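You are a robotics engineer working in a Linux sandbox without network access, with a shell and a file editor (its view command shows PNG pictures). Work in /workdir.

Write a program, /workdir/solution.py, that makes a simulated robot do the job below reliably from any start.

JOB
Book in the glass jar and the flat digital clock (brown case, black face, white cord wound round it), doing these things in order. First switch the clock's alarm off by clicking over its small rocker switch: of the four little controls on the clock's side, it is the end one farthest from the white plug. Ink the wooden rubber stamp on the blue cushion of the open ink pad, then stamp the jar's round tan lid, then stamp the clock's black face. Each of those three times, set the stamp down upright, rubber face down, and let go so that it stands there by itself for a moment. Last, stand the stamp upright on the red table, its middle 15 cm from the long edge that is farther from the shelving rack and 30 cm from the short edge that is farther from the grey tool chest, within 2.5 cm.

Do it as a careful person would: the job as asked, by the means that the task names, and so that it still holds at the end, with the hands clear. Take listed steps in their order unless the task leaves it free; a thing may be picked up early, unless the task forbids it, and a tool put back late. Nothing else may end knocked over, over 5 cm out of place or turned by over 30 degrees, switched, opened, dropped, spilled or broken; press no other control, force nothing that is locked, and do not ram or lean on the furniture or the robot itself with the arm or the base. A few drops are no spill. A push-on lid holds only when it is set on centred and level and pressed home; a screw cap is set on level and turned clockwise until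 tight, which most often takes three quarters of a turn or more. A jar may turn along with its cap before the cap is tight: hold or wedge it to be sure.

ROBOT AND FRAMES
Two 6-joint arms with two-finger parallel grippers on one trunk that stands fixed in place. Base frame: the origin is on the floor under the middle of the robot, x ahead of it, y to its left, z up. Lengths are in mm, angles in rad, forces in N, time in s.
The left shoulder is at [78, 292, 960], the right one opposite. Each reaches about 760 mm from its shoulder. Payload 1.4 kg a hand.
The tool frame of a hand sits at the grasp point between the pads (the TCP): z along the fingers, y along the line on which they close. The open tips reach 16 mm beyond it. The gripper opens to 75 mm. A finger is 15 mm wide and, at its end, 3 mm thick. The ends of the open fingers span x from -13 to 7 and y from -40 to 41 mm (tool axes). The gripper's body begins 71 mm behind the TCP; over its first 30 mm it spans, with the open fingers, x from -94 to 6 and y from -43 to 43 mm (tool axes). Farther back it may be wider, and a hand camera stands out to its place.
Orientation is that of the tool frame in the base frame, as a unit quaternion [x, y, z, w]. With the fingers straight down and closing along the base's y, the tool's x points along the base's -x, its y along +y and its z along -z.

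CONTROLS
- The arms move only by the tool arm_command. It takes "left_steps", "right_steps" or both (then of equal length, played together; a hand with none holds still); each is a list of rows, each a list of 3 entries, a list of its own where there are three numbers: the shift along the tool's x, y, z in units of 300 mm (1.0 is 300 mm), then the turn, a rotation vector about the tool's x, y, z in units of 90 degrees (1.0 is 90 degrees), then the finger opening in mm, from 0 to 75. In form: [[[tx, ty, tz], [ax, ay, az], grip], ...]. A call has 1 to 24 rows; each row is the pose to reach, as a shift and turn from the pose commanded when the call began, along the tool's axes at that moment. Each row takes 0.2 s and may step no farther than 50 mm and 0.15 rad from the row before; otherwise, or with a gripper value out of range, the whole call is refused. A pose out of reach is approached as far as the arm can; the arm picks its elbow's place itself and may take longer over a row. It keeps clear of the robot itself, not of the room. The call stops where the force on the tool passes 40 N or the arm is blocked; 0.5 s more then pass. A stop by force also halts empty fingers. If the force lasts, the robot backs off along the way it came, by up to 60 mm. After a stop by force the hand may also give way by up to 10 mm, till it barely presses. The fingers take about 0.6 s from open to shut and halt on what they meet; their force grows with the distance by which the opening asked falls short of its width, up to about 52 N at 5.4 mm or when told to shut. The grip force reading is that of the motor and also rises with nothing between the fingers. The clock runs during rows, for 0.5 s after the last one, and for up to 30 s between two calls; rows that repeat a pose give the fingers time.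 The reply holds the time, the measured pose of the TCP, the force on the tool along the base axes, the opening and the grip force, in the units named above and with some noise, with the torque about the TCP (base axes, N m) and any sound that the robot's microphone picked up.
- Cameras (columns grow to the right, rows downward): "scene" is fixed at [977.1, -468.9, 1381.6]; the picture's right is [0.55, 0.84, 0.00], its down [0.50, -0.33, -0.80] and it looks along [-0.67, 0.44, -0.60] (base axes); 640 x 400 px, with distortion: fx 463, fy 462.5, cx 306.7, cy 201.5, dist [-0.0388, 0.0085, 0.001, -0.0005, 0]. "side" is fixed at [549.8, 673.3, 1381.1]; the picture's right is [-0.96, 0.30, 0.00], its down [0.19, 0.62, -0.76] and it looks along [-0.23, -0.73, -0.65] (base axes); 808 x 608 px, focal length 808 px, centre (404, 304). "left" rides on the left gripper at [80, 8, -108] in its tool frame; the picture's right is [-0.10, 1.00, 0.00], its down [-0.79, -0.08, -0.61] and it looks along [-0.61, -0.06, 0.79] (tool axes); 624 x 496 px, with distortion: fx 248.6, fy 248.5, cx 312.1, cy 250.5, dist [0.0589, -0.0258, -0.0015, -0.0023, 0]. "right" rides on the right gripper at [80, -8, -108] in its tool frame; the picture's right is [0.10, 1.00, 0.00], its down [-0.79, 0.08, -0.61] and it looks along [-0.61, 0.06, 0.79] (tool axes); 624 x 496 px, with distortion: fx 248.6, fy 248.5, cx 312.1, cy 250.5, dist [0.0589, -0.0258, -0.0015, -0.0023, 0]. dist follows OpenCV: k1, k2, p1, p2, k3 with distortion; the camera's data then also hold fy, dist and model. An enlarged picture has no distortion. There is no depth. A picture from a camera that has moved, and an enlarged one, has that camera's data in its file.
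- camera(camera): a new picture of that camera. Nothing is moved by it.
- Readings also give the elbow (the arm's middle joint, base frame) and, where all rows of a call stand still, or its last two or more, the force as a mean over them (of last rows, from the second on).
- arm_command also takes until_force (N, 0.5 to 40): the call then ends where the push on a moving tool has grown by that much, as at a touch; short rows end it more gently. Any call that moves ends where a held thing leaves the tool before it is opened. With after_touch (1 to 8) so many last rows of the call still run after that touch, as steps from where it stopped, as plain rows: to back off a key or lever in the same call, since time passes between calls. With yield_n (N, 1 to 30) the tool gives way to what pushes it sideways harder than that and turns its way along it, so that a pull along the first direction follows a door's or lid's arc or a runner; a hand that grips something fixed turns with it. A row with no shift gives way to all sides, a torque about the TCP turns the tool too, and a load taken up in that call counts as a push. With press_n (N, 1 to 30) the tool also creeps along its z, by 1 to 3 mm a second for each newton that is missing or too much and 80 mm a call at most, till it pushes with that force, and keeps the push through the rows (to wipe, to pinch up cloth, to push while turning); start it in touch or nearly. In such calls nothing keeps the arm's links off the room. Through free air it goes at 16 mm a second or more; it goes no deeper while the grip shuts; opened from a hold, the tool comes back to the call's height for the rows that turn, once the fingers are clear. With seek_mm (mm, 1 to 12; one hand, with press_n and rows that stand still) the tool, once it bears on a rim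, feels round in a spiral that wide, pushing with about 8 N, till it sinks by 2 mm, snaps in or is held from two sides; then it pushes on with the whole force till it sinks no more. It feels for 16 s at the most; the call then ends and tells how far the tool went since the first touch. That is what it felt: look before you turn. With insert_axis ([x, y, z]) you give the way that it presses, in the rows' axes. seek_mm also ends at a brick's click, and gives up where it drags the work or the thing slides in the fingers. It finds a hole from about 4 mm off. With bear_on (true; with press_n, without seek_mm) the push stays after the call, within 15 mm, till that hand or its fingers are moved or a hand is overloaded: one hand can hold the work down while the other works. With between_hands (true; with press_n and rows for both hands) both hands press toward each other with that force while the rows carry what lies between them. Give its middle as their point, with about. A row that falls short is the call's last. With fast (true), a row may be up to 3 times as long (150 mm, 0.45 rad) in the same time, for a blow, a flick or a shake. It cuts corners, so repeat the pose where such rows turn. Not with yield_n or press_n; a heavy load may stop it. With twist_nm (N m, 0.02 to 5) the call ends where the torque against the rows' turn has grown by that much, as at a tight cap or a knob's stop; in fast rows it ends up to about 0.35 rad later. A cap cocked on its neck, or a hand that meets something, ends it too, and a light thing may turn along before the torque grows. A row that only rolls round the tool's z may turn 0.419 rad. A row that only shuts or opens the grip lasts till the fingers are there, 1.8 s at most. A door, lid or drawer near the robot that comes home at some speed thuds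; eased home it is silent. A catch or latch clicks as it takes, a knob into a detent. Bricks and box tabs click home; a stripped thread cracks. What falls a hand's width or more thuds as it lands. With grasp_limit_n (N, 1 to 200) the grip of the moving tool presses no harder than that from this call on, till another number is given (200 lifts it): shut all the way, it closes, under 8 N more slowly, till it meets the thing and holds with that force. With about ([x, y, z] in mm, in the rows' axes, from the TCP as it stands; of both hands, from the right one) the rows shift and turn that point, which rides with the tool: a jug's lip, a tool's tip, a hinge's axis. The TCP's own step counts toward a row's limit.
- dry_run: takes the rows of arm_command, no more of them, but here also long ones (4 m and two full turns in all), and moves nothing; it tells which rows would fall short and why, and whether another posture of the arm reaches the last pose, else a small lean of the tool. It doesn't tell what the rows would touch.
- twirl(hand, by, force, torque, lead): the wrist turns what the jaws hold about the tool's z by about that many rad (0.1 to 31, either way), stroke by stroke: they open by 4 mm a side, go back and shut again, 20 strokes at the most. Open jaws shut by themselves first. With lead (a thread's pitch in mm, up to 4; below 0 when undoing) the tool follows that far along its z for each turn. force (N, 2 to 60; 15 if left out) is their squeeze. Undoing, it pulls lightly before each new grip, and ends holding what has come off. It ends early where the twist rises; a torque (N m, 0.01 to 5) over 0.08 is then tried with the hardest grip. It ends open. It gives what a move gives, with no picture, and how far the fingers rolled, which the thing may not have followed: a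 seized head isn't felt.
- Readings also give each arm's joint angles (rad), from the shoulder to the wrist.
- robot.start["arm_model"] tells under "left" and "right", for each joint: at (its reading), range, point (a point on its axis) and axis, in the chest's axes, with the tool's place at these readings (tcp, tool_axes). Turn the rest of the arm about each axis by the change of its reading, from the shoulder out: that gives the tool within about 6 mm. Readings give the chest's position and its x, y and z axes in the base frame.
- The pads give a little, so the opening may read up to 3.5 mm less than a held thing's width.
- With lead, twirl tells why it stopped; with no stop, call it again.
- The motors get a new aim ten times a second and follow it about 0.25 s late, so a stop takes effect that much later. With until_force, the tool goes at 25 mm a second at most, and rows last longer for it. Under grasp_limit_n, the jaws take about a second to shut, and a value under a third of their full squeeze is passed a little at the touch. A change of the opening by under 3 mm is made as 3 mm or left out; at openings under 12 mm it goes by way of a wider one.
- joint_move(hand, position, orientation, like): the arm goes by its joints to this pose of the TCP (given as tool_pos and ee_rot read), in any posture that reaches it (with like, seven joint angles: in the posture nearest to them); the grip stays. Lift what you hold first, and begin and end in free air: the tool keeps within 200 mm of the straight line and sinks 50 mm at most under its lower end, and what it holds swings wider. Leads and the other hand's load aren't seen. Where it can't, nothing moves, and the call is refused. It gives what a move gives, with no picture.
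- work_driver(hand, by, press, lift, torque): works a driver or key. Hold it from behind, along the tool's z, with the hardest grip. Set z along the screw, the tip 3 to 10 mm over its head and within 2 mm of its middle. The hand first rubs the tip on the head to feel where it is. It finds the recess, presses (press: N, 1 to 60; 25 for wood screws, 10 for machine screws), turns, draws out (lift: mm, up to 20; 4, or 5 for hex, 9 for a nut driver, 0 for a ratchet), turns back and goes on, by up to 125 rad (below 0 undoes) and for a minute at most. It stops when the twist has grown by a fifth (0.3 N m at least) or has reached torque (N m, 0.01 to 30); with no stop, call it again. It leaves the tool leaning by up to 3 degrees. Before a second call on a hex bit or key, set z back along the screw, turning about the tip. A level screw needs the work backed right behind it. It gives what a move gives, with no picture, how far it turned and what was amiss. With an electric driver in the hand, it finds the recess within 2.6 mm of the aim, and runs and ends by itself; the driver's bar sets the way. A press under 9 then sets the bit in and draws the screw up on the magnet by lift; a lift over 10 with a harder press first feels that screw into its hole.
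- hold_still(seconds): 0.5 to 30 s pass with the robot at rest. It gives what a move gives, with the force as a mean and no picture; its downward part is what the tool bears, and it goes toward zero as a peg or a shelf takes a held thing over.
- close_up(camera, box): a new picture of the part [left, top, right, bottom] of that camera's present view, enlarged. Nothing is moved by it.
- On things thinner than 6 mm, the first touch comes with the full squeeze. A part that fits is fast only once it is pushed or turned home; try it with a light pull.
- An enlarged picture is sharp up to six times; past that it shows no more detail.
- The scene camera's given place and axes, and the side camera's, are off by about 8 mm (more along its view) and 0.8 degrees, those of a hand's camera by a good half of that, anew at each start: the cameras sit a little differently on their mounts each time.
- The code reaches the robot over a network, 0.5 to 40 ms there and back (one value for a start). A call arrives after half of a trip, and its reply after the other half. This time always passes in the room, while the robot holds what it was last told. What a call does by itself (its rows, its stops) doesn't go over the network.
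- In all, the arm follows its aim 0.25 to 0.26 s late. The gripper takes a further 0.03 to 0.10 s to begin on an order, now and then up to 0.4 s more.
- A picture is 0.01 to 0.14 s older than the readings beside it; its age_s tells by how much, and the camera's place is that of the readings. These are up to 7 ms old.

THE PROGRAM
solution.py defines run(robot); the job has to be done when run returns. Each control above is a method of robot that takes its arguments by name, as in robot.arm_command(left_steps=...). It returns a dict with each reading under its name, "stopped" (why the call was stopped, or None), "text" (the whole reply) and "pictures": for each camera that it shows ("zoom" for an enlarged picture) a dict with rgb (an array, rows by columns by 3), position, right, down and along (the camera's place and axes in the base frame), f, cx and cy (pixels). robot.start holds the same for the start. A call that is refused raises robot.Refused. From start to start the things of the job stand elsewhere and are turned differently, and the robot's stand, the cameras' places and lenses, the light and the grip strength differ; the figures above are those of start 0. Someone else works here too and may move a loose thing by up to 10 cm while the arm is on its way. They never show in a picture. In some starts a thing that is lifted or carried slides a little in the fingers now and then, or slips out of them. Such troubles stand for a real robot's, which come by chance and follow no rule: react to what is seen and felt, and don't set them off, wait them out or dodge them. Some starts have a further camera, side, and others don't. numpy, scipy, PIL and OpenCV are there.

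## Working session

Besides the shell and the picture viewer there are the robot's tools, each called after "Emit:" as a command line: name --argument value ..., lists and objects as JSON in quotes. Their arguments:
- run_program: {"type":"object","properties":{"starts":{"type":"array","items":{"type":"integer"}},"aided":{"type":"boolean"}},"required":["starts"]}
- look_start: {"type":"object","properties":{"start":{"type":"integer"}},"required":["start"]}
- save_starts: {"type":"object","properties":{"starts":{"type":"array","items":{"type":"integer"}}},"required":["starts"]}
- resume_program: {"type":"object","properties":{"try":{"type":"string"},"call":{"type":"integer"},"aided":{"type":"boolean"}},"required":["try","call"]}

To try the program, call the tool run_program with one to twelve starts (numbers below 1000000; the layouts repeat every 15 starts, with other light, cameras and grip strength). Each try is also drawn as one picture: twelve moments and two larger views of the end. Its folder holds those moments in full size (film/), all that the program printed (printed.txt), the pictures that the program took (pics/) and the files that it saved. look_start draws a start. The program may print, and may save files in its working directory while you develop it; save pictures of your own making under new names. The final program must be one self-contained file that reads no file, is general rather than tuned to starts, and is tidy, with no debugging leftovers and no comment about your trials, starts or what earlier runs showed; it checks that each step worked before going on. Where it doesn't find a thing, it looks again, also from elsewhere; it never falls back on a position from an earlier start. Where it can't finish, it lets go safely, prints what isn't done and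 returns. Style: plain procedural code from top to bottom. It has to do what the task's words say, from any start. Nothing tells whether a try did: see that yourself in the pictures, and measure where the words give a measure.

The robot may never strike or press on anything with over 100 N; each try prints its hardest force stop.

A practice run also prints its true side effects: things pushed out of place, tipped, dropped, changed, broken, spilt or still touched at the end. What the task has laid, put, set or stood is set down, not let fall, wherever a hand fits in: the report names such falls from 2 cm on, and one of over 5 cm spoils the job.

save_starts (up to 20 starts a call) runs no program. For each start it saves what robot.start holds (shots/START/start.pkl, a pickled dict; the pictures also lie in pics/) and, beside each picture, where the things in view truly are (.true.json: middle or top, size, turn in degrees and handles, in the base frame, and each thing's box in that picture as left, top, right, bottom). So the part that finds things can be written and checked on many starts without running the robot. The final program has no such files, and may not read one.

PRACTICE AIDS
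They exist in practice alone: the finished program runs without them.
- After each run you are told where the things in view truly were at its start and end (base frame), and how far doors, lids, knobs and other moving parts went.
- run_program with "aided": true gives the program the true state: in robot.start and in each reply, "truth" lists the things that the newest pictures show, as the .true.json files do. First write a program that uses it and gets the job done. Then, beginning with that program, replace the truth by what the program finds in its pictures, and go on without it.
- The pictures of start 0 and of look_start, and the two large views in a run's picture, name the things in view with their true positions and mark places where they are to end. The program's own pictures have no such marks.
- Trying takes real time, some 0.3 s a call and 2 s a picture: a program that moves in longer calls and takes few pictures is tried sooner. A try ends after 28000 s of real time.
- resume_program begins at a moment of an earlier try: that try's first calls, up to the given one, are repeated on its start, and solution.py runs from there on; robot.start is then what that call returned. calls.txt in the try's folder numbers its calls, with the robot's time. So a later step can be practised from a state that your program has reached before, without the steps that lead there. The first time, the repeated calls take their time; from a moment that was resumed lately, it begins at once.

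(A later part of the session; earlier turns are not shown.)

```bash
cd /workdir && cat src/1_head.py src/2_vision.py
```

```text
"""Switch the clock's alarm off, ink the stamp, stamp the jar's lid and the clock, and stand the stamp on its spot.

The left arm does the job, guided by its own camera. Things are found by fitting their known outlines to a picture.
Poses are 4 x 4 matrices in the base frame; a thing's origin is the middle of its foot. Lengths are in mm.
"""
import cv2
import numpy as np
from scipy.spatial.transform import Rotation
import pickle, time, traceback  # DBG

UP = np.array([0., 0., 1.])
LENS = np.array([80., 8., -107.6])
FINGER = np.array([[-31.7, .3, -21.5], [-17.6, 0, -1.1], [-3.5, -.2, 13.5], [5.9, 0, 14.3], [10.7, 0, 8.7],
                   [8.2, 2.1, 11.4], [8, 4.2, 1], [7.6, 7, -13.4], [9.4, 12.7, -31.4]])
OPEN = 75
STIFFNESS = np.array([80., 80., 80., 80., 20., 10., 10.])
KNOB = np.array([0., 0., 61.5])
SPOTS = dict(pad=(0, 0, 14), jar=(0, 0, 90), clock=(-12, 66, 47), table=(300, -150, 0))
SURE = dict(table=.4, clock=.5)
CONTROLS = (55.2, 21.2, -7.1, -39.6)
PANEL = 122.
GRASP, SHALLOW_GRASP = np.array([-3., 0., -2.]), np.array([-1., 0., 7.])
FINGERTIP = np.array([0., 0., 15.])
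PIVOT = np.array([CONTROLS[3], PANEL, 26.])
PUSH = PIVOT + [7.5, 7.5, -3.5]
HOLD = np.array([5., -35., 47.])
LOOKOUTS = [((430, 80, 1000), 15), ((340, 160, 960), 40), ((290, 190, 1010), 5), ((400, 260, 990), 20), ((360, 20, 990), 20)]

LOG = open('log.txt', 'w') if __name__ != 'lib' else None  # DBG
TAPE, CALLS = [], [0]  # DBG
def log(*a):  # DBG
    with np.printoptions(precision=1, suppress=True, linewidth=200):  # DBG
        print(*[round(float(x), 2) if isinstance(x, (float, np.floating)) else x for x in a], file=LOG, flush=True)  # DBG
def note(what, view, f):  # DBG
    log('   ' + what, f['kind'], brief(f['pose']), f['count'], f['share'])  # DBG
    TAPE.append(('fit', view.get('n'), f['kind'], f['pose'], f['count'], f['share']))  # DBG
def truth(job, *names):  # DBG
    return [(t['name'][:9], t.get('top', t.get('centre')), t.get('yaw'), t.get('tilt'), t.get('now')) for t in job['reply'].get('truth', []) if t['name'] in names]  # DBG
def brief(T):  # DBG
    return '(%.1f %.1f %.1f yaw %.1f lean %.1f)' % (*T[:3, 3], np.degrees(yaw_of(T)), np.degrees(lean_of(T)))  # DBG


# Geometry

def pose(place=(0, 0, 0), turn=(0, 0, 0)):
    T = np.eye(4)
    T[:3, :3], T[:3, 3] = cv2.Rodrigues(np.array(turn, float))[0], place
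    return T


def apply(T, points):
    return np.asarray(points) @ T[:3, :3].T + T[:3, 3]


def inverse(T):
    return np.linalg.inv(T)


def nudged(T, x):
    """T shifted by x[:3] and turned about its own origin by x[3:], both in the base's axes."""
    return pose(T[:3, 3] + x[:3], x[3:]) @ pose(-T[:3, 3]) @ T


def turn_of(T):
    return Rotation.from_matrix(T[:3, :3]).as_rotvec()


def yaw_of(T):
    return np.arctan2(T[1, 0], T[0, 0])


def lean_of(T):
    return np.arccos(np.clip(T[2, 2], -1, 1))


def distance(A, B):
    return np.linalg.norm(A[:3, 3] - B[:3, 3])


def unit(v):
    return v / (np.linalg.norm(v, axis=-1, keepdims=True) + 1e-12)


def ramp(x, zero, one):
    return np.clip((x - zero) / (one - zero), 0, 1)


def solve(misfit, x, spread, scale, rounds=3):
    """Robust least squares on pixel misfits, with x expected within `spread` of zero."""
    for _ in range(rounds):
        r = misfit(x)
        J = np.column_stack([(misfit(x + d) - r) / d.sum() for d in np.diag(spread * 1e-4)])
        weight = .25 / (1 + (r / scale) ** 2) ** 2
        x = x - np.linalg.solve(J.T @ (J * weight[:, None]) + np.diag(spread ** -2.), J.T @ (weight * r) + x / spread ** 2)
    return x


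# Shapes: for each thing, groups of convex parts with the colour that fills them

def lathe(*profile):
    a = np.linspace(0, 2 * np.pi, 36, endpoint=False)
    return np.vstack([np.c_[r * np.cos(a), r * np.sin(a), 0 * a + z] for r, z in profile])


def rectangle(x0, x1, y0, y1, z):
    return np.array([[x0, y0, z], [x0, y1, z], [x1, y1, z], [x1, y0, z]], float)


def block(x0, x1, y0, y1, z0, z1):
    return np.vstack([rectangle(x0, x1, y0, y1, z0), rectangle(x0, x1, y0, y1, z1)])


def rounded(corners, radius):
    return np.vstack([corners + d for d in lathe((radius, 0))[::3]])


BALL = lathe(*[(15.9 * np.sin(a), KNOB[2] + 15.9 * np.cos(a)) for a in np.linspace(0, 2.4, 13)], (7.3, 36))
SHAPES = dict(
    stamp=[('wood', [rounded(block(-27.3, 27.3, -11.5, 11.5, 6, 16.5), 3), lathe((8.3, 16.5), (7.3, 36)), BALL])],
    jar=[('wood', [lathe((34.7, 75), (34.7, 88.5), (33.2, 90))])],
    pad=[('blue', [rectangle(-50, 50, -31.3, 31.3, 14)])],
    table=[('table', [rectangle(0, 1578, -911, 0, 0)])],
    clock=[('brown', [block(-88.5, 89.5, -124, PANEL, 0, 50)]),
           ('not brown', [rectangle(-80.4, 73.2, -113, 116, 49.5)]),
           ('display', [rectangle(-15.3, 36, -77, 81, 47.3)]),
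           ('not brown', [block(x - w, x + w, PANEL, PANEL + 4.5, 26 - h, 26 + h)
                          for x, w, h in zip(CONTROLS, (4.5, 4.5, 4.5, 9.5), (4.5, 4.5, 4.5, 6))])])
ROCKER = [np.array([[x, y, z] for x, y in half for z in (-6, 6)], float)
          for half in ([(-.7, 3.1), (7.7, 6.4), (9.1, 0), (-1, 0)], [(0, 3.1), (-9.7, 2.7), (-9.1, 0), (0, 0)])]
SHAPES.update(on=[('not brown', ROCKER)], off=[('not brown', [half * [-1, 1, 1] for half in ROCKER])])
THINGS = ['table', 'pad', 'jar', 'stamp', 'clock']
CORDS = [[(-88, 76), (-60, 93), (-30, 97), (15, 99)], [(-88, 45), (-40, 42), (20, 28), (60, 23), (88, 27)],
         [(-88, 16), (-30, 20), (20, 29), (88, 34)], [(-88, -10), (-30, -1), (30, 6), (88, 11)]]
PLUG = [(15, 94), (15, 104), (57, 114), (57, 85)]
BULK = [('pad', block(-56, 56, -109, 109, 0, 16)), ('jar', block(-35, 35, -35, 35, 0, 90)),
        ('clock', block(-95, 95, -124, 126, 0, 58)), ('clock', block(15, 72, 85, 114, 0, 65)),
        ('stamp', block(-31, 31, -16, 16, 0, 18)), ('stamp', block(-16, 16, -16, 16, 0, 78))]
SOLE = np.array([[x, y, 0.] for x in (-30, 0, 30) for y in (-15, 15)])
HAND = np.array([[x, y, z] for xs, ys, zs in (((-6, 7), (-41, -20, 0, 20, 41), (16,)), ((-30, 10), (-52, -26, 0, 26, 52), (-30,)),
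                                              ((-94, -45, 8), (-62, -30, 0, 30, 62), (-71, -101, -150)),
                                              ((60, 80), (-14, 8, 30), (-95, -125)), ((97,), (-14, 8, 30), (-97, -118)))
                 for x in xs for y in ys for z in zs], float)


# Pictures

def grey_gains(rgb):
    pixels = cv2.blur(rgb, (5, 5))[::4, ::4].reshape(-1, 3).astype(float)
    pixels, gains = pixels[(pixels.max(1) < 245) & (pixels.max(1) > 60)], np.ones(3)
    for limit in (.35, .2, .12):
        grey = pixels[np.ptp(pixels * gains, axis=1) < limit * (pixels * gains).max(1)]
        if len(grey) > 50:
            gains = 1 / np.median(grey / grey.mean(1, keepdims=True), 0)
    return gains


def read_pose(reply, hand='left'):
    return pose(reply[hand + '_tool_pos'], Rotation.from_quat(reply[hand + '_ee_rot']).as_rotvec())


def rolled(twist, angles):
    """The hand's twist against its readings, in the tool's axes: it arises before the last joint."""
    return pose(turn=UP * angles[-1]) @ twist @ pose(turn=-UP * angles[-1])


def make_view(job, picture):
    """A picture with its camera, and maps of how well each pixel matches the colours of the things."""
    image = cv2.GaussianBlur(picture['rgb'].astype(np.float32), (0, 0), .8) * np.float32(job['gains'] / 255)
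    hue, sat, value = cv2.split(cv2.cvtColor(image, cv2.COLOR_RGB2HSV))
    hue = (hue + 60) % 360 - 60

    def band(a, b, c, d, dull, rich):
        return ramp(hue, a, b) * ramp(hue, d, c) * ramp(sat, dull, rich) * ramp(value, .04, .08)

    view = {'image': image, 'value': value, 'table': band(-35, -25, 11, 15, .08, .2), 'wood': band(19, 24, 52, 60, .15, .3),
            'blue': band(195, 205, 238, 248, .2, .4), 'display': band(-25, -18, -2, 4, .4, .6),
            'brown': band(7, 12, 25, 30, .2, .33), 'white': ramp(value, .45, .6) * ramp(sat, .25, .15),
            'read': read_pose(job['reply']), 'angles': job['reply']['left_joint angles'],
            'mount': np.eye(4), 'grip': job['reply']['left_grip_width'],
            'f': np.array([picture['f'], picture.get('fy', picture['f'])]), 'c': np.array([picture['cx'], picture['cy']]),
            'dist': np.array(picture.get('dist', np.zeros(5)), float)}
    view['not brown'] = 1 - view['brown']
    view['mount'][:3, :3] = view['read'][:3, :3].T @ np.column_stack([picture['right'], picture['down'], picture['along']])
    seat_view(job, view)
    return view


def seat_view(job, view):
    """Place the view's camera by the hand's calibration, and mark what the gripper hides."""
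    view['mount'][:3, 3] = job['lens']
    view['tool'] = view['read'] @ rolled(job['twist'], view['angles'])
    view['camera'] = view['tool'] @ view['mount']
    view['hidden'] = np.zeros(view['value'].shape, np.uint8)
    cover(view, view['tool'], [block(-94, 6, -62, 62, -95, -71)])
    for side in (1, -1):
        finger = np.r_[FINGER, block(-45, 10, 0, 24, -71, -60)] + [0, view['grip'] / 2, 0]
        cover(view, view['tool'], [finger * [1, side, 1]])


def cover(view, T, parts):
    for part in parts:
        hull = cv2.convexHull(np.clip(project(view, apply(T, part)), -5000, 5000).astype(np.int32))
        cv2.fillConvexPoly(view['hidden'], hull, 1)
        cv2.polylines(view['hidden'], [hull], True, 1, 5)


def project(view, points, camera=None):
    camera = view['camera'] if camera is None else camera
    d = (np.atleast_2d(points) - camera[:3, 3]) @ camera[:3, :3]
    x, y = (d[:, :2] / np.maximum(d[:, 2:], .01)).T
    k1, k2, p1, p2 = view['dist'][:4]
    r2 = np.minimum(x * x + y * y, 3)
    s = 1 + k1 * r2 + k2 * r2 * r2
    return np.c_[x * s + 2 * p1 * x * y + p2 * (r2 + 2 * x * x), y * s + p1 * (r2 + 2 * y * y) + 2 * p2 * x * y] * view['f'] + view['c']


def on_plane(view, pixels, z):
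    lens = np.array([[view['f'][0], 0, view['c'][0]], [0, view['f'][1], view['c'][1]], [0, 0, 1]])
    xy = cv2.undistortPoints(np.asarray(pixels, float).reshape(-1, 1, 2), lens, view['dist']).reshape(-1, 2)
    rays, eye = np.c_[xy, np.ones(len(xy))] @ view['camera'][:3, :3].T, view['camera'][:3, 3]
    return eye + rays * min(z - eye[2], -1) / np.minimum(rays[:, 2:], -1e-3)


def sample(image, pixels, outside=None):
    pixels = np.clip(pixels, -9999, 9999).astype(np.float32)
    border = dict(borderMode=cv2.BORDER_REPLICATE) if outside is None else dict(borderValue=outside)
    return cv2.remap(image, pixels[..., 0], pixels[..., 1], cv2.INTER_LINEAR, **border)


def in_sight(view, pixels):
    return sample(view['hidden'], pixels[None], 1)[0] == 0


# Fitting outlines to a picture

def outline(view, T, parts):
    """Points along the silhouette of the parts (in the thing's frame), with their outward directions in the picture."""
    eye = apply(inverse(T), view['camera'][:3, 3])
    ahead = unit(unit(np.vstack(parts) - eye).mean(0))
    right = unit(np.cross(ahead, [.3, .2, .9]))
    axes = np.c_[right, np.cross(ahead, right), ahead]

    def flat(points):
        d = (points - eye) @ axes
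        return d[:, :2] / np.maximum(d[:, 2:], 1)

    loops = [P[cv2.convexHull(flat(P).astype(np.float32), returnPoints=False).ravel()] if np.ptp(P[:, 2]) else P for P in parts]
    found = []
    for loop in loops:
        closed = np.r_[loop, loop[:1]]
        way = np.r_[0, np.cumsum(np.linalg.norm(np.diff(closed, axis=0), axis=1))]
        dense = np.column_stack([np.interp(np.arange(0, way[-1], max(.3, way[-1] / 3000)), way, column) for column in closed.T])
        pixels = project(view, apply(T, dense))
        steps = np.diff(pixels, axis=0)
        keep = np.diff(np.r_[0, np.cumsum(np.linalg.norm(steps, axis=1)) // 3]) > 0
        keep &= np.linalg.norm(dense[:-1] - eye, axis=1) < 800
        points, outward = dense[:-1][keep], unit(steps[keep])[:, ::-1] * [1, -1]
        keep = np.ones(len(points), bool)
        for other in loops:
            if other is not loop:
                corners = flat(other)
                out = unit(np.roll(corners, -1, 0) - corners)[:, ::-1] * [1, -1]
                keep &= (flat(points) @ out.T - (corners * out).sum(1)).max(1) > -1e-3
        found.append(np.c_[points, outward][keep])
    return np.hsplit(np.vstack(found), [3])


def find_edges(view, inside, pixels, outward, reach):
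    """Where, along each outward direction, the colour `inside` ends at a sharp edge; and whether it does."""
    k, rows = np.arange(-reach - 3, reach + 4.), np.arange(len(pixels))
    line = pixels[:, None] + k[:, None] * outward[:, None]
    match, colour = sample(inside, line), sample(view['image'], line)
    slope = np.linalg.norm(colour[:, 2:] - colour[:, :-2], axis=2)
    drop = (match[:, :-6] + match[:, 1:-5] - match[:, 5:-1] - match[:, 6:]) / 2
    best = (np.clip(drop, 0, 1) * np.sqrt(slope[:, 2:-2]) * (1 - .4 * (k[3:-3] / reach) ** 2)).argmax(1)
    near = slope[rows[:, None], best[:, None] + np.arange(5)]
    near = (near - near.min(1, keepdims=True)) ** 2 + 1e-12
    offset = k[best + 3] + near @ np.arange(-2, 3) / near.sum(1)
    return pixels + offset[:, None] * outward, drop[rows, best] > .4


def match_outline(view, kind, T, reach):
    """The thing's visible outline points, their directions and the edges found for them, and how many were looked for."""
    eye, found, sought = apply(inverse(T), view['camera'][:3, 3]), [np.zeros((0, 7))], 0
    for colour, parts in SHAPES[kind]:
        from_above = np.ptp(parts[0][:, 2]) > 0 or eye[2] - parts[0][0, 2] > 25
        if not from_above or (kind == 'clock' and len(parts) > 1 and eye[1] < PANEL + 40):
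            continue
        points, outward = outline(view, T, parts)
        pixels = project(view, apply(T, points))
        if not len(points):
            continue
        keep = in_sight(view, pixels + 3 * outward) & in_sight(view, pixels - 3 * outward)
        if kind == 'stamp':
            keep &= (points[:, 2] > 7) | (abs(points[:, 0]) > 27)    # a white label covers one long side
        if keep.any():
            edges, ok = find_edges(view, view[colour], pixels[keep], outward[keep], reach)
            found.append(np.c_[points[keep], outward[keep], edges][ok & in_sight(view, edges)])
            sought += keep.sum()
    return np.vstack(found), sought


def edge_misfit(view, matches, T, camera=None):
    return ((project(view, apply(T, matches[:, :3]), camera) - matches[:, 5:]) * matches[:, 3:5]).sum(1)


def fit(view, kind, guess, spread, reaches=(14, 9, 5, 3, 3)):
    """The pose near `guess` that suits the picture best, with the count and share of outline points that agree."""
    x = np.zeros(6)
    for reach in reaches:
        matches, sought = match_outline(view, kind, nudged(guess, x), reach)
        if len(matches) < 10:
            return dict(kind=kind, pose=guess, sought=sought, count=0, share=0.)
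        x = solve(lambda x: edge_misfit(view, matches, nudged(guess, x)), x, np.array(spread, float), max(1.2, reach / 2))
    agree = abs(edge_misfit(view, matches, nudged(guess, x))) < 1.5
    if kind == 'table' and (abs(matches[agree, :2]) > 1).sum(0).min() < 25:
        agree[:] = False    # one edge alone does not fix the corner
    return dict(kind=kind, pose=nudged(guess, x), sought=sought, count=agree.sum(), share=agree.sum() / sought,
                view=view, matches=matches[agree])


def merit(found):
    return found['count'] * found['share']


def convincing(found, slack=0.):
    return found['count'] >= 20 and found['share'] >= SURE.get(found['kind'], .6) - slack


def best_fit(view, kind, guesses, spread):
    """The best fit from any of the guesses, or None if even that is not convincing."""
    fits = [fit(view, kind, guess, spread) for guess in guesses]
    for f in sorted(fits, key=lambda f: -merit(f))[:1]:  # DBG
        note('best%d' % len(fits), view, f)  # DBG
    return max(filter(convincing, fits), key=merit, default=None)


# First guesses

def blobs(view, colour, z, least, most):
    """Middles, on the plane z, of the patches of a colour whose area is between `least` and `most` square mm."""
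    mask = cv2.morphologyEx(np.uint8((view[colour] > .5) & (view['hidden'] == 0)), cv2.MORPH_OPEN, np.ones((3, 3)))
    _, _, stats, middles = cv2.connectedComponentsWithStats(mask)
    found = []
    for pixels, middle in zip(stats[1:, cv2.CC_STAT_AREA], middles[1:]):
        place = on_plane(view, middle, z)[0]
        depth = (place - view['camera'][:3, 3]) @ view['camera'][:3, 2]
        if depth < 700 and least < pixels * (depth / view['f'][0]) ** 2 < most:
            found.append((pixels, place))
    return [place for _, place in sorted(found, key=lambda f: -f[0])[:5]]


def table_guesses(view, z):
    """The table's corner at which the robot stands: x runs along its long edge, to the robot's left."""
    mask = cv2.morphologyEx(np.uint8((view['table'] > .5) & (view['hidden'] == 0)), cv2.MORPH_OPEN, np.ones((7, 7)))
    patches = cv2.findContours(mask, cv2.RETR_EXTERNAL, cv2.CHAIN_APPROX_NONE)[0]
    if not patches:
        return []
    rim = on_plane(view, max(patches, key=cv2.contourArea), z)
    rim = rim[np.linalg.norm(rim - view['camera'][:3, 3], axis=1) < 700]
    if len(rim) < 50:
        return []
    hull = cv2.approxPolyDP(cv2.convexHull(np.float32(rim[:, :2])), 6, True)[:, 0]
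    guesses = []
    for side in sorted(np.roll(hull, -1, 0) - hull, key=lambda s: -np.hypot(*s))[:5]:
        axes = pose(turn=UP * (np.arctan2(side[1], side[0]) % (np.pi / 2)))
        local = rim @ axes[:3, :3]
        guesses.append(axes @ pose((local[:, 0].min(), local[:, 1].max(), z)))
    return guesses


def clock_guesses(view, z):
    """Matches of a drawing of the clock's top against the picture, as seen from straight above."""
    step, half = 4, 40
    origin = np.r_[view['camera'][:2, 3] - 600, z + 50]
    grid = origin + step * np.dstack([*np.meshgrid(np.arange(300), np.arange(300)), np.zeros((300, 300))])
    pixels = project(view, grid.reshape(-1, 3)).reshape(300, 300, 2)
    layers = np.dstack([view['brown'], view['display'], view['white']]) * (view['hidden'] == 0)[..., None]
    seen = sample(np.float32(layers), pixels, 0)
    matches = []
    for yaw in np.radians(np.arange(0, 360, 6)):
        def cells(points):
            flat = np.array(points, float)[:, :2] @ pose(turn=UP * yaw)[:2, :2].T
            return np.int32(np.round(flat / step + half))

        drawing = np.zeros((2 * half + 1, 2 * half + 1, 3), np.float32)
        for (_, parts), colour in zip(SHAPES['clock'], ((1, 0, 0), (-.3, -.3, -.1), (0, 1, 0))):
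            cv2.fillConvexPoly(drawing, cells(parts[0][:4]), colour)
        cv2.polylines(drawing, [cells(cord) for cord in CORDS], False, (0, 0, 1))
        cv2.fillConvexPoly(drawing, cells(PLUG), (0, 0, 1))
        _, score, _, cell = cv2.minMaxLoc(cv2.matchTemplate(seen, drawing, cv2.TM_CCORR))
        matches.append((score, pose(np.r_[origin[:2] + step * (np.array(cell) + half), z], UP * yaw)))
    return [T for _, T in sorted(matches, key=lambda m: -m[0])[:4]]


def lying_guesses(view, z):
    """Rough poses at which the stamp may lie, on a side or on an end, on the level z."""
    return [pose(place, UP * yaw) @ pose(turn=turn) @ pose(UP * -33) for place in blobs(view, 'wood', z + 18, 600, 5000)
            for yaw in np.radians(np.arange(0, 360, 30)) for turn in ((np.pi / 2, 0, 0), (0, 1.85, 0))]


def guesses_for(view, kind, z):
    """Rough upright poses at which a thing may stand on the level z."""
    if kind in ('table', 'clock'):
        return table_guesses(view, z) if kind == 'table' else clock_guesses(view, z)
    colour, height, least, most, yaws = dict(stamp=('wood', 35, 700, 5000, 4), jar=('wood', 85, 1200, 9000, 1),
                                             pad=('blue', 14, 1000, 11000, 6))[kind]
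    return [pose(place - UP * height, UP * np.pi * k / yaws)
            for place in blobs(view, colour, z + height, least, most) for k in range(yaws)]


# Calibration of the hand

def calibrate_lens(job, views):
    """Where the camera sits on the gripper, from the outlines of the open fingers."""
    points, onward = [], []
    for side in (1, -1):
        rim = ((FINGER + [0, OPEN / 2, 0]) * [1, side, 1])[::side]
        for a, b in zip(rim, rim[1:]):
            points += [a + (b - a) * (k + .5) / 6 for k in range(6)]
            onward += [a + (b - a) * (k + .6) / 6 for k in range(6)]
    points, x, first = np.array(points), np.zeros(3), views[0]
    for reach in (16, 10, 6, 3):
        camera = pose(LENS + x, turn_of(first['mount']))
        pixels = project(first, points, camera)
        outward = unit(project(first, np.array(onward), camera) - pixels)[:, ::-1] * [1, -1]
        matches = []
        for view in views:
            shade = np.percentile(sample(view['value'], (pixels - 5 * outward)[None]), 40)
            edges, ok = find_edges(view, ramp(view['value'], shade + .17, shade + .07), pixels, outward, reach)
            matches.append(np.c_[points, outward, edges][ok])
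        matches = np.vstack(matches)
        x = solve(lambda x: edge_misfit(first, matches, np.eye(4), pose(LENS + x, turn_of(camera))), x, np.full(3, 6.), max(1, reach / 3))
    log('lens', x, len(matches), (abs(edge_misfit(first, matches, np.eye(4), pose(LENS + x, turn_of(camera)))) < 1.5).sum())  # DBG
    job['lens'] = LENS + x


def calibrate_hand(job, views, sightings):
    """How the hand is truly turned against its readings, the table's height and the things' places, from several views."""
    first = {s['kind']: s['pose'] for s in sorted(sightings, key=lambda s: s['count'])}
    kinds = list(first)
    spread = np.array([.1] * 3 + [40] + [40, 40, .3] * len(kinds) + ([2.5] * 3 + [.007] * 3) * len(views))

    def unpack(x):
        places = {kind: pose((*(first[kind][:2, 3] + d[:2]), job['level'] + x[3]), UP * (yaw_of(first[kind]) + d[2]))
                  for kind, d in zip(kinds, x[4:].reshape(-1, 3))}
        slack = x[4 + 3 * len(kinds):].reshape(-1, 6)
        return places, {id(v): nudged(v['tool'] @ rolled(pose(turn=x[:3]), v['angles']), d) @ v['mount']
                        for v, d in zip(views, slack)}

    def misfit(x):
        places, cameras = unpack(x)
        parts = []
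        for s in sightings:
            flip = np.pi * round((yaw_of(s['pose']) - yaw_of(first[s['kind']])) / np.pi)
            parts.append(edge_misfit(s['view'], s['matches'], places[s['kind']] @ pose(turn=UP * flip), cameras[id(s['view'])]))
        return np.concatenate(parts)

    x = np.zeros(len(spread))
    for scale in (40, 10, 3, 1.5):
        x = solve(misfit, x, spread, scale)
    log('hand', np.degrees(x[:3]), job['level'] + x[3], (abs(misfit(x)) < 1.5).mean(), x[4 + 3 * len(kinds):].reshape(-1, 6)[:, :3].ravel())  # DBG
    job['places'].update(unpack(x)[0])
    job['twist'], job['level'] = job['twist'] @ pose(turn=x[:3]), job['level'] + x[3]
```

```bash
cd /workdir && cat src/3_arm.py
```

```text
# The arm

def joints(job):
    return np.array(job['reply'][job['side'] + '_joint angles'])


def hand_pose(job):
    return read_pose(job['reply'], job['side']) @ rolled(job['twist'], joints(job))


def hand_at(place, heading, tilt, point=(0, 0, 0)):
    """The hand with its tool point at `place`, its fingers closing level and tilted from straight down toward the heading."""
    return pose(place, UP * heading) @ pose(turn=(0, np.pi - tilt, 0)) @ pose(-np.array(point, float))


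def bearing(job, place):
    """The heading in which the arm points straight at a place."""
    x, y = place[:2] - apply(job['chest'], job['model']['point'][0])[:2]
    return np.arctan2(y, x)


def heading_of(hand):
    return np.arctan2(hand[1, 2], hand[0, 2]) if abs(hand[2, 1]) > .3 else np.arctan2(-hand[0, 1], hand[1, 1])


def backed(hand, back, up):
    heading = heading_of(hand)
    return pose((-back * np.cos(heading), -back * np.sin(heading), up)) @ hand


def arm_at(job, angles):
    """The hand's pose at these joint angles, and how each joint shifts and turns it."""
    model, T, lines = job['model'], job['chest'], []
    for point, axis, change in zip(np.array(model['point']), unit(np.array(model['axis'])), np.subtract(angles, model['at'])):
        lines.append((apply(T, point), T[:3, :3] @ axis))
        T = T @ pose(point, axis * change) @ pose(-point)
    home = pose(model['tcp'])
    home[:3, :3] = np.transpose(model['tool_axes'])
    T, (pivots, axes) = T @ home @ rolled(job['twist'], angles), np.transpose(lines, (1, 0, 2))
    return T, np.c_[np.cross(axes, T[:3, 3] - pivots), axes].T


def reach_margin(job, hand):
    """How far (rad) the joints stay from their limits and the elbow from straight with the hand there; -1 out of reach."""
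    angles, limits, scale = np.array(job['model']['at']), np.array(job['model']['range']), np.repeat([1, 200], 3)
    limits[3, 0] = .3
    for _ in range(25):
        T, J = arm_at(job, angles)
        error, J = np.r_[hand[:3, 3] - T[:3, 3], turn_of(hand @ inverse(T))] * scale, J * scale[:, None]
        if np.linalg.norm(error) < 1:
            return np.minimum(angles - limits[:, 0], limits[:, 1] - angles)[J.any(0)].min()
        step = J.T @ np.linalg.solve(J @ J.T + 25 * np.eye(6), error)
        angles = np.clip(angles + step / max(1, abs(step).max() / .5), *limits.T)
    return -1


def ground_under(job, points, margin=0., ignore=()):
    """The height of whatever stands under each point."""
    ground = np.full(len(points), job['level'])
    for kind, corners in BULK:
        if kind in job['places'] and kind not in ignore:
            flat = pose(job['places'][kind][:3, 3] * [1, 1, 0], UP * yaw_of(job['places'][kind]))
            box, local = apply(inverse(flat) @ job['places'][kind], corners), apply(inverse(flat), points)
            over = ((local > box.min(0) - margin) & (local < box.max(0) + margin))[:, :2].all(1)
            ground[over] = np.maximum(ground[over], box[:, 2].max())
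    return ground


def headroom(job, hand, ignore=(), load=None):
    """The least height of the hand, and of a stamp that it carries, over what is under them."""
    points = apply(hand, HAND if load is None else np.r_[HAND, apply(load, SOLE)])
    return (points[:, 2] - ground_under(job, points, 10., ignore)).min()


def between(A, B, share):
    step = inverse(A) @ B
    return A @ pose(step[:3, 3] * share, turn_of(step) * share)


def command(job, rows, **options):
    job['reply'], job['aim'] = job['robot'].arm_command(**{job['side'] + '_steps': rows}, **options), None
    TAPE.append(('cmd', job['side'], rows[-1], {k: v for k, v in job['reply'].items() if k != 'pictures'}))  # DBG
    odd = [l for l in job['reply']['text'].split('\n') if not l.startswith(('left_', 'right_', 'time', 'chest')) and 'joints allow' not in l]  # DBG
    if odd or job['reply']['stopped']:  # DBG
        log('   !!', odd, job['reply']['stopped'])  # DBG
    CALLS[0] += 1  # DBG


def rows_for(job, start, goal, pace):
    """Rows for a straight move with a gentle start and end, at most 23 of them; and whether they go the whole way."""
    twist = rolled(job['twist'], joints(job))
    step = twist @ inverse(start) @ goal @ inverse(twist)
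    shift, turn = step[:3, 3], turn_of(step)
    count = int(max(np.linalg.norm(shift) / pace, np.linalg.norm(turn) / .09)) + 1
    s = np.arange(1, min(count, 23) + 1) / min(count, 23)
    shares = s * s * (3 - 2 * s) * min(1, 23 / count)
    return [[list(shift * k / 300), list(turn * k / (np.pi / 2)), job['grip']] for k in shares], count <= 23


def move(job, goal, pace=28., **options):
    """Move the hand straight to a pose. Returns False if the move was stopped."""
    while True:
        rows, whole = rows_for(job, hand_pose(job), goal, pace)
        command(job, rows, **options)
        log('  move%s %d' % (job['side'][0], len(rows)), brief(goal @ pose(turn=(0, np.pi, 0))), 'err', hand_pose(job)[:3, 3] - goal[:3, 3], np.degrees(turn_of(hand_pose(job) @ inverse(goal))), 'F', np.array(job['reply'][job['side'] + '_wrist_force']), 'w', job['reply'][job['side'] + '_grip_width'], 't', job['reply']['time'], '#', CALLS[0])  # DBG
        if whole or job['reply']['stopped']:
            return not job['reply']['stopped']


def settle(job, goal, within, rounds=6):
    """Move to a pose, then take up what the soft joints left over."""
    for _ in range(rounds):
        if not move(job, goal, 15.):
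            return False
        if distance(hand_pose(job), goal) < within:
            break
    return distance(hand_pose(job), goal) < within + 4


def lower(job, goal, step, doubt):
    """Sink step by step until the hand no longer follows; tells whether that is within `doubt` of the goal's height."""
    gaps = []
    while len(gaps) < 16:
        error = goal[:3, 3] - hand_pose(job)[:3, 3]
        gaps.append(-error[2])
        stalled = len(gaps) > 3 and gaps[-4] - gaps[-1] < .7 * step
        if gaps[-1] < -doubt or (stalled and gaps[-1] < doubt):
            log('  lowered', np.array(gaps), np.array(job['reply'][job['side'] + '_wrist_force']))  # DBG
            return True
        if (len(gaps) > 6 and gaps[-7] - gaps[-1] < step) or not move(
                job, pose(np.r_[error[:2] * ramp(np.linalg.norm(error[:2]), 1.5, 5), -step]) @ hand_pose(job), step / 1.5):
            break
    log('  NOT lowered', np.array(gaps))  # DBG
    return False


def bear(job, force):
    """Push with the fingertips, by commanding the hand as far beyond its place as the soft joints need for the force."""
    hand, (here, J) = hand_pose(job), arm_at(job, joints(job))
    torques = J.T @ np.r_[force, np.cross(hand[:3, :3] @ FINGERTIP, force)] / 1000
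    goal = hand @ inverse(here) @ arm_at(job, joints(job) + torques / STIFFNESS)[0]
    command(job, rows_for(job, hand if job['aim'] is None else job['aim'], goal, 12.)[0])
    job['aim'] = goal


def ease(job):
    if job['aim'] is not None:
        bear(job, np.zeros(3))


def set_grip(job, opening, **options):
    job['grip'] = opening
    command(job, [[[0, 0, 0], [0, 0, 0], opening]] * 2, **options)
    log('  grip', opening, job['reply']['left_grip_width'], job['reply']['left_finger_force'], 'at', hand_pose(job)[:3, 3], 'F', np.array(job['reply']['left_wrist_force']))  # DBG


def within_reach(job, hand):
    """The pose, drawn toward the shoulder as far as it takes to reach it."""
    heading = bearing(job, hand[:3, 3])
    for back in (0, 20, 40, 70, 100, 140, -20, -50):
        drawn = pose((-back * np.cos(heading), -back * np.sin(heading), 0)) @ hand
        if reach_margin(job, drawn) > .05:
            return drawn
    return hand


def travel(job, goal, ignore=()):
    """Move the hand to a pose by the lowest way that passes clear of everything."""
    start, ways = hand_pose(job), []

    def room(hand):
        return headroom(job, hand, ignore, job['held'])

    wanted = min(15., room(start) - 1, room(goal) - 1)
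    for rise in (None, 0, 25, 50, 80, 120, 170):
        way = [start, goal]
        if rise is not None:
            top = max(start[2, 3], goal[2, 3]) + rise
            way[1:1] = [within_reach(job, pose(UP * (top - T[2, 3])) @ T) for T in way if top > T[2, 3] + 5]
        least = min(room(between(A, B, k)) - (wanted if min(distance(between(A, B, k), T) for T in (start, goal)) < 30 else 15.)
                    for A, B in zip(way, way[1:]) for k in np.linspace(0, 1, 25))
        ways.append((least, way))
        if least >= 0:
            break
    log(' travel', len(ways), [round(w[0]) for w in ways])  # DBG
    return all(move(job, T) for T in max(ways, key=lambda w: w[0])[1][1:])


def rise(job):
    """Lift the hand straight up until it is over everything that stands on the table."""
    short = job['level'] + 190 - hand_pose(job)[2, 3]
    if short > 20:
        move(job, within_reach(job, backed(hand_pose(job), 0, short)))


def park(helper):
    """Take the right hand off the clock, up, and away to its own side."""
    rest = hand_at(np.array([270., -440., 1010.]), 0., 0.)
    ease(helper)
    if hand_pose(helper)[2, 3] < 900:
        move(helper, backed(hand_pose(helper), 10, 30))
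    if distance(hand_pose(helper), rest) > 40:
        rise(helper)
        move(helper, rest)
```

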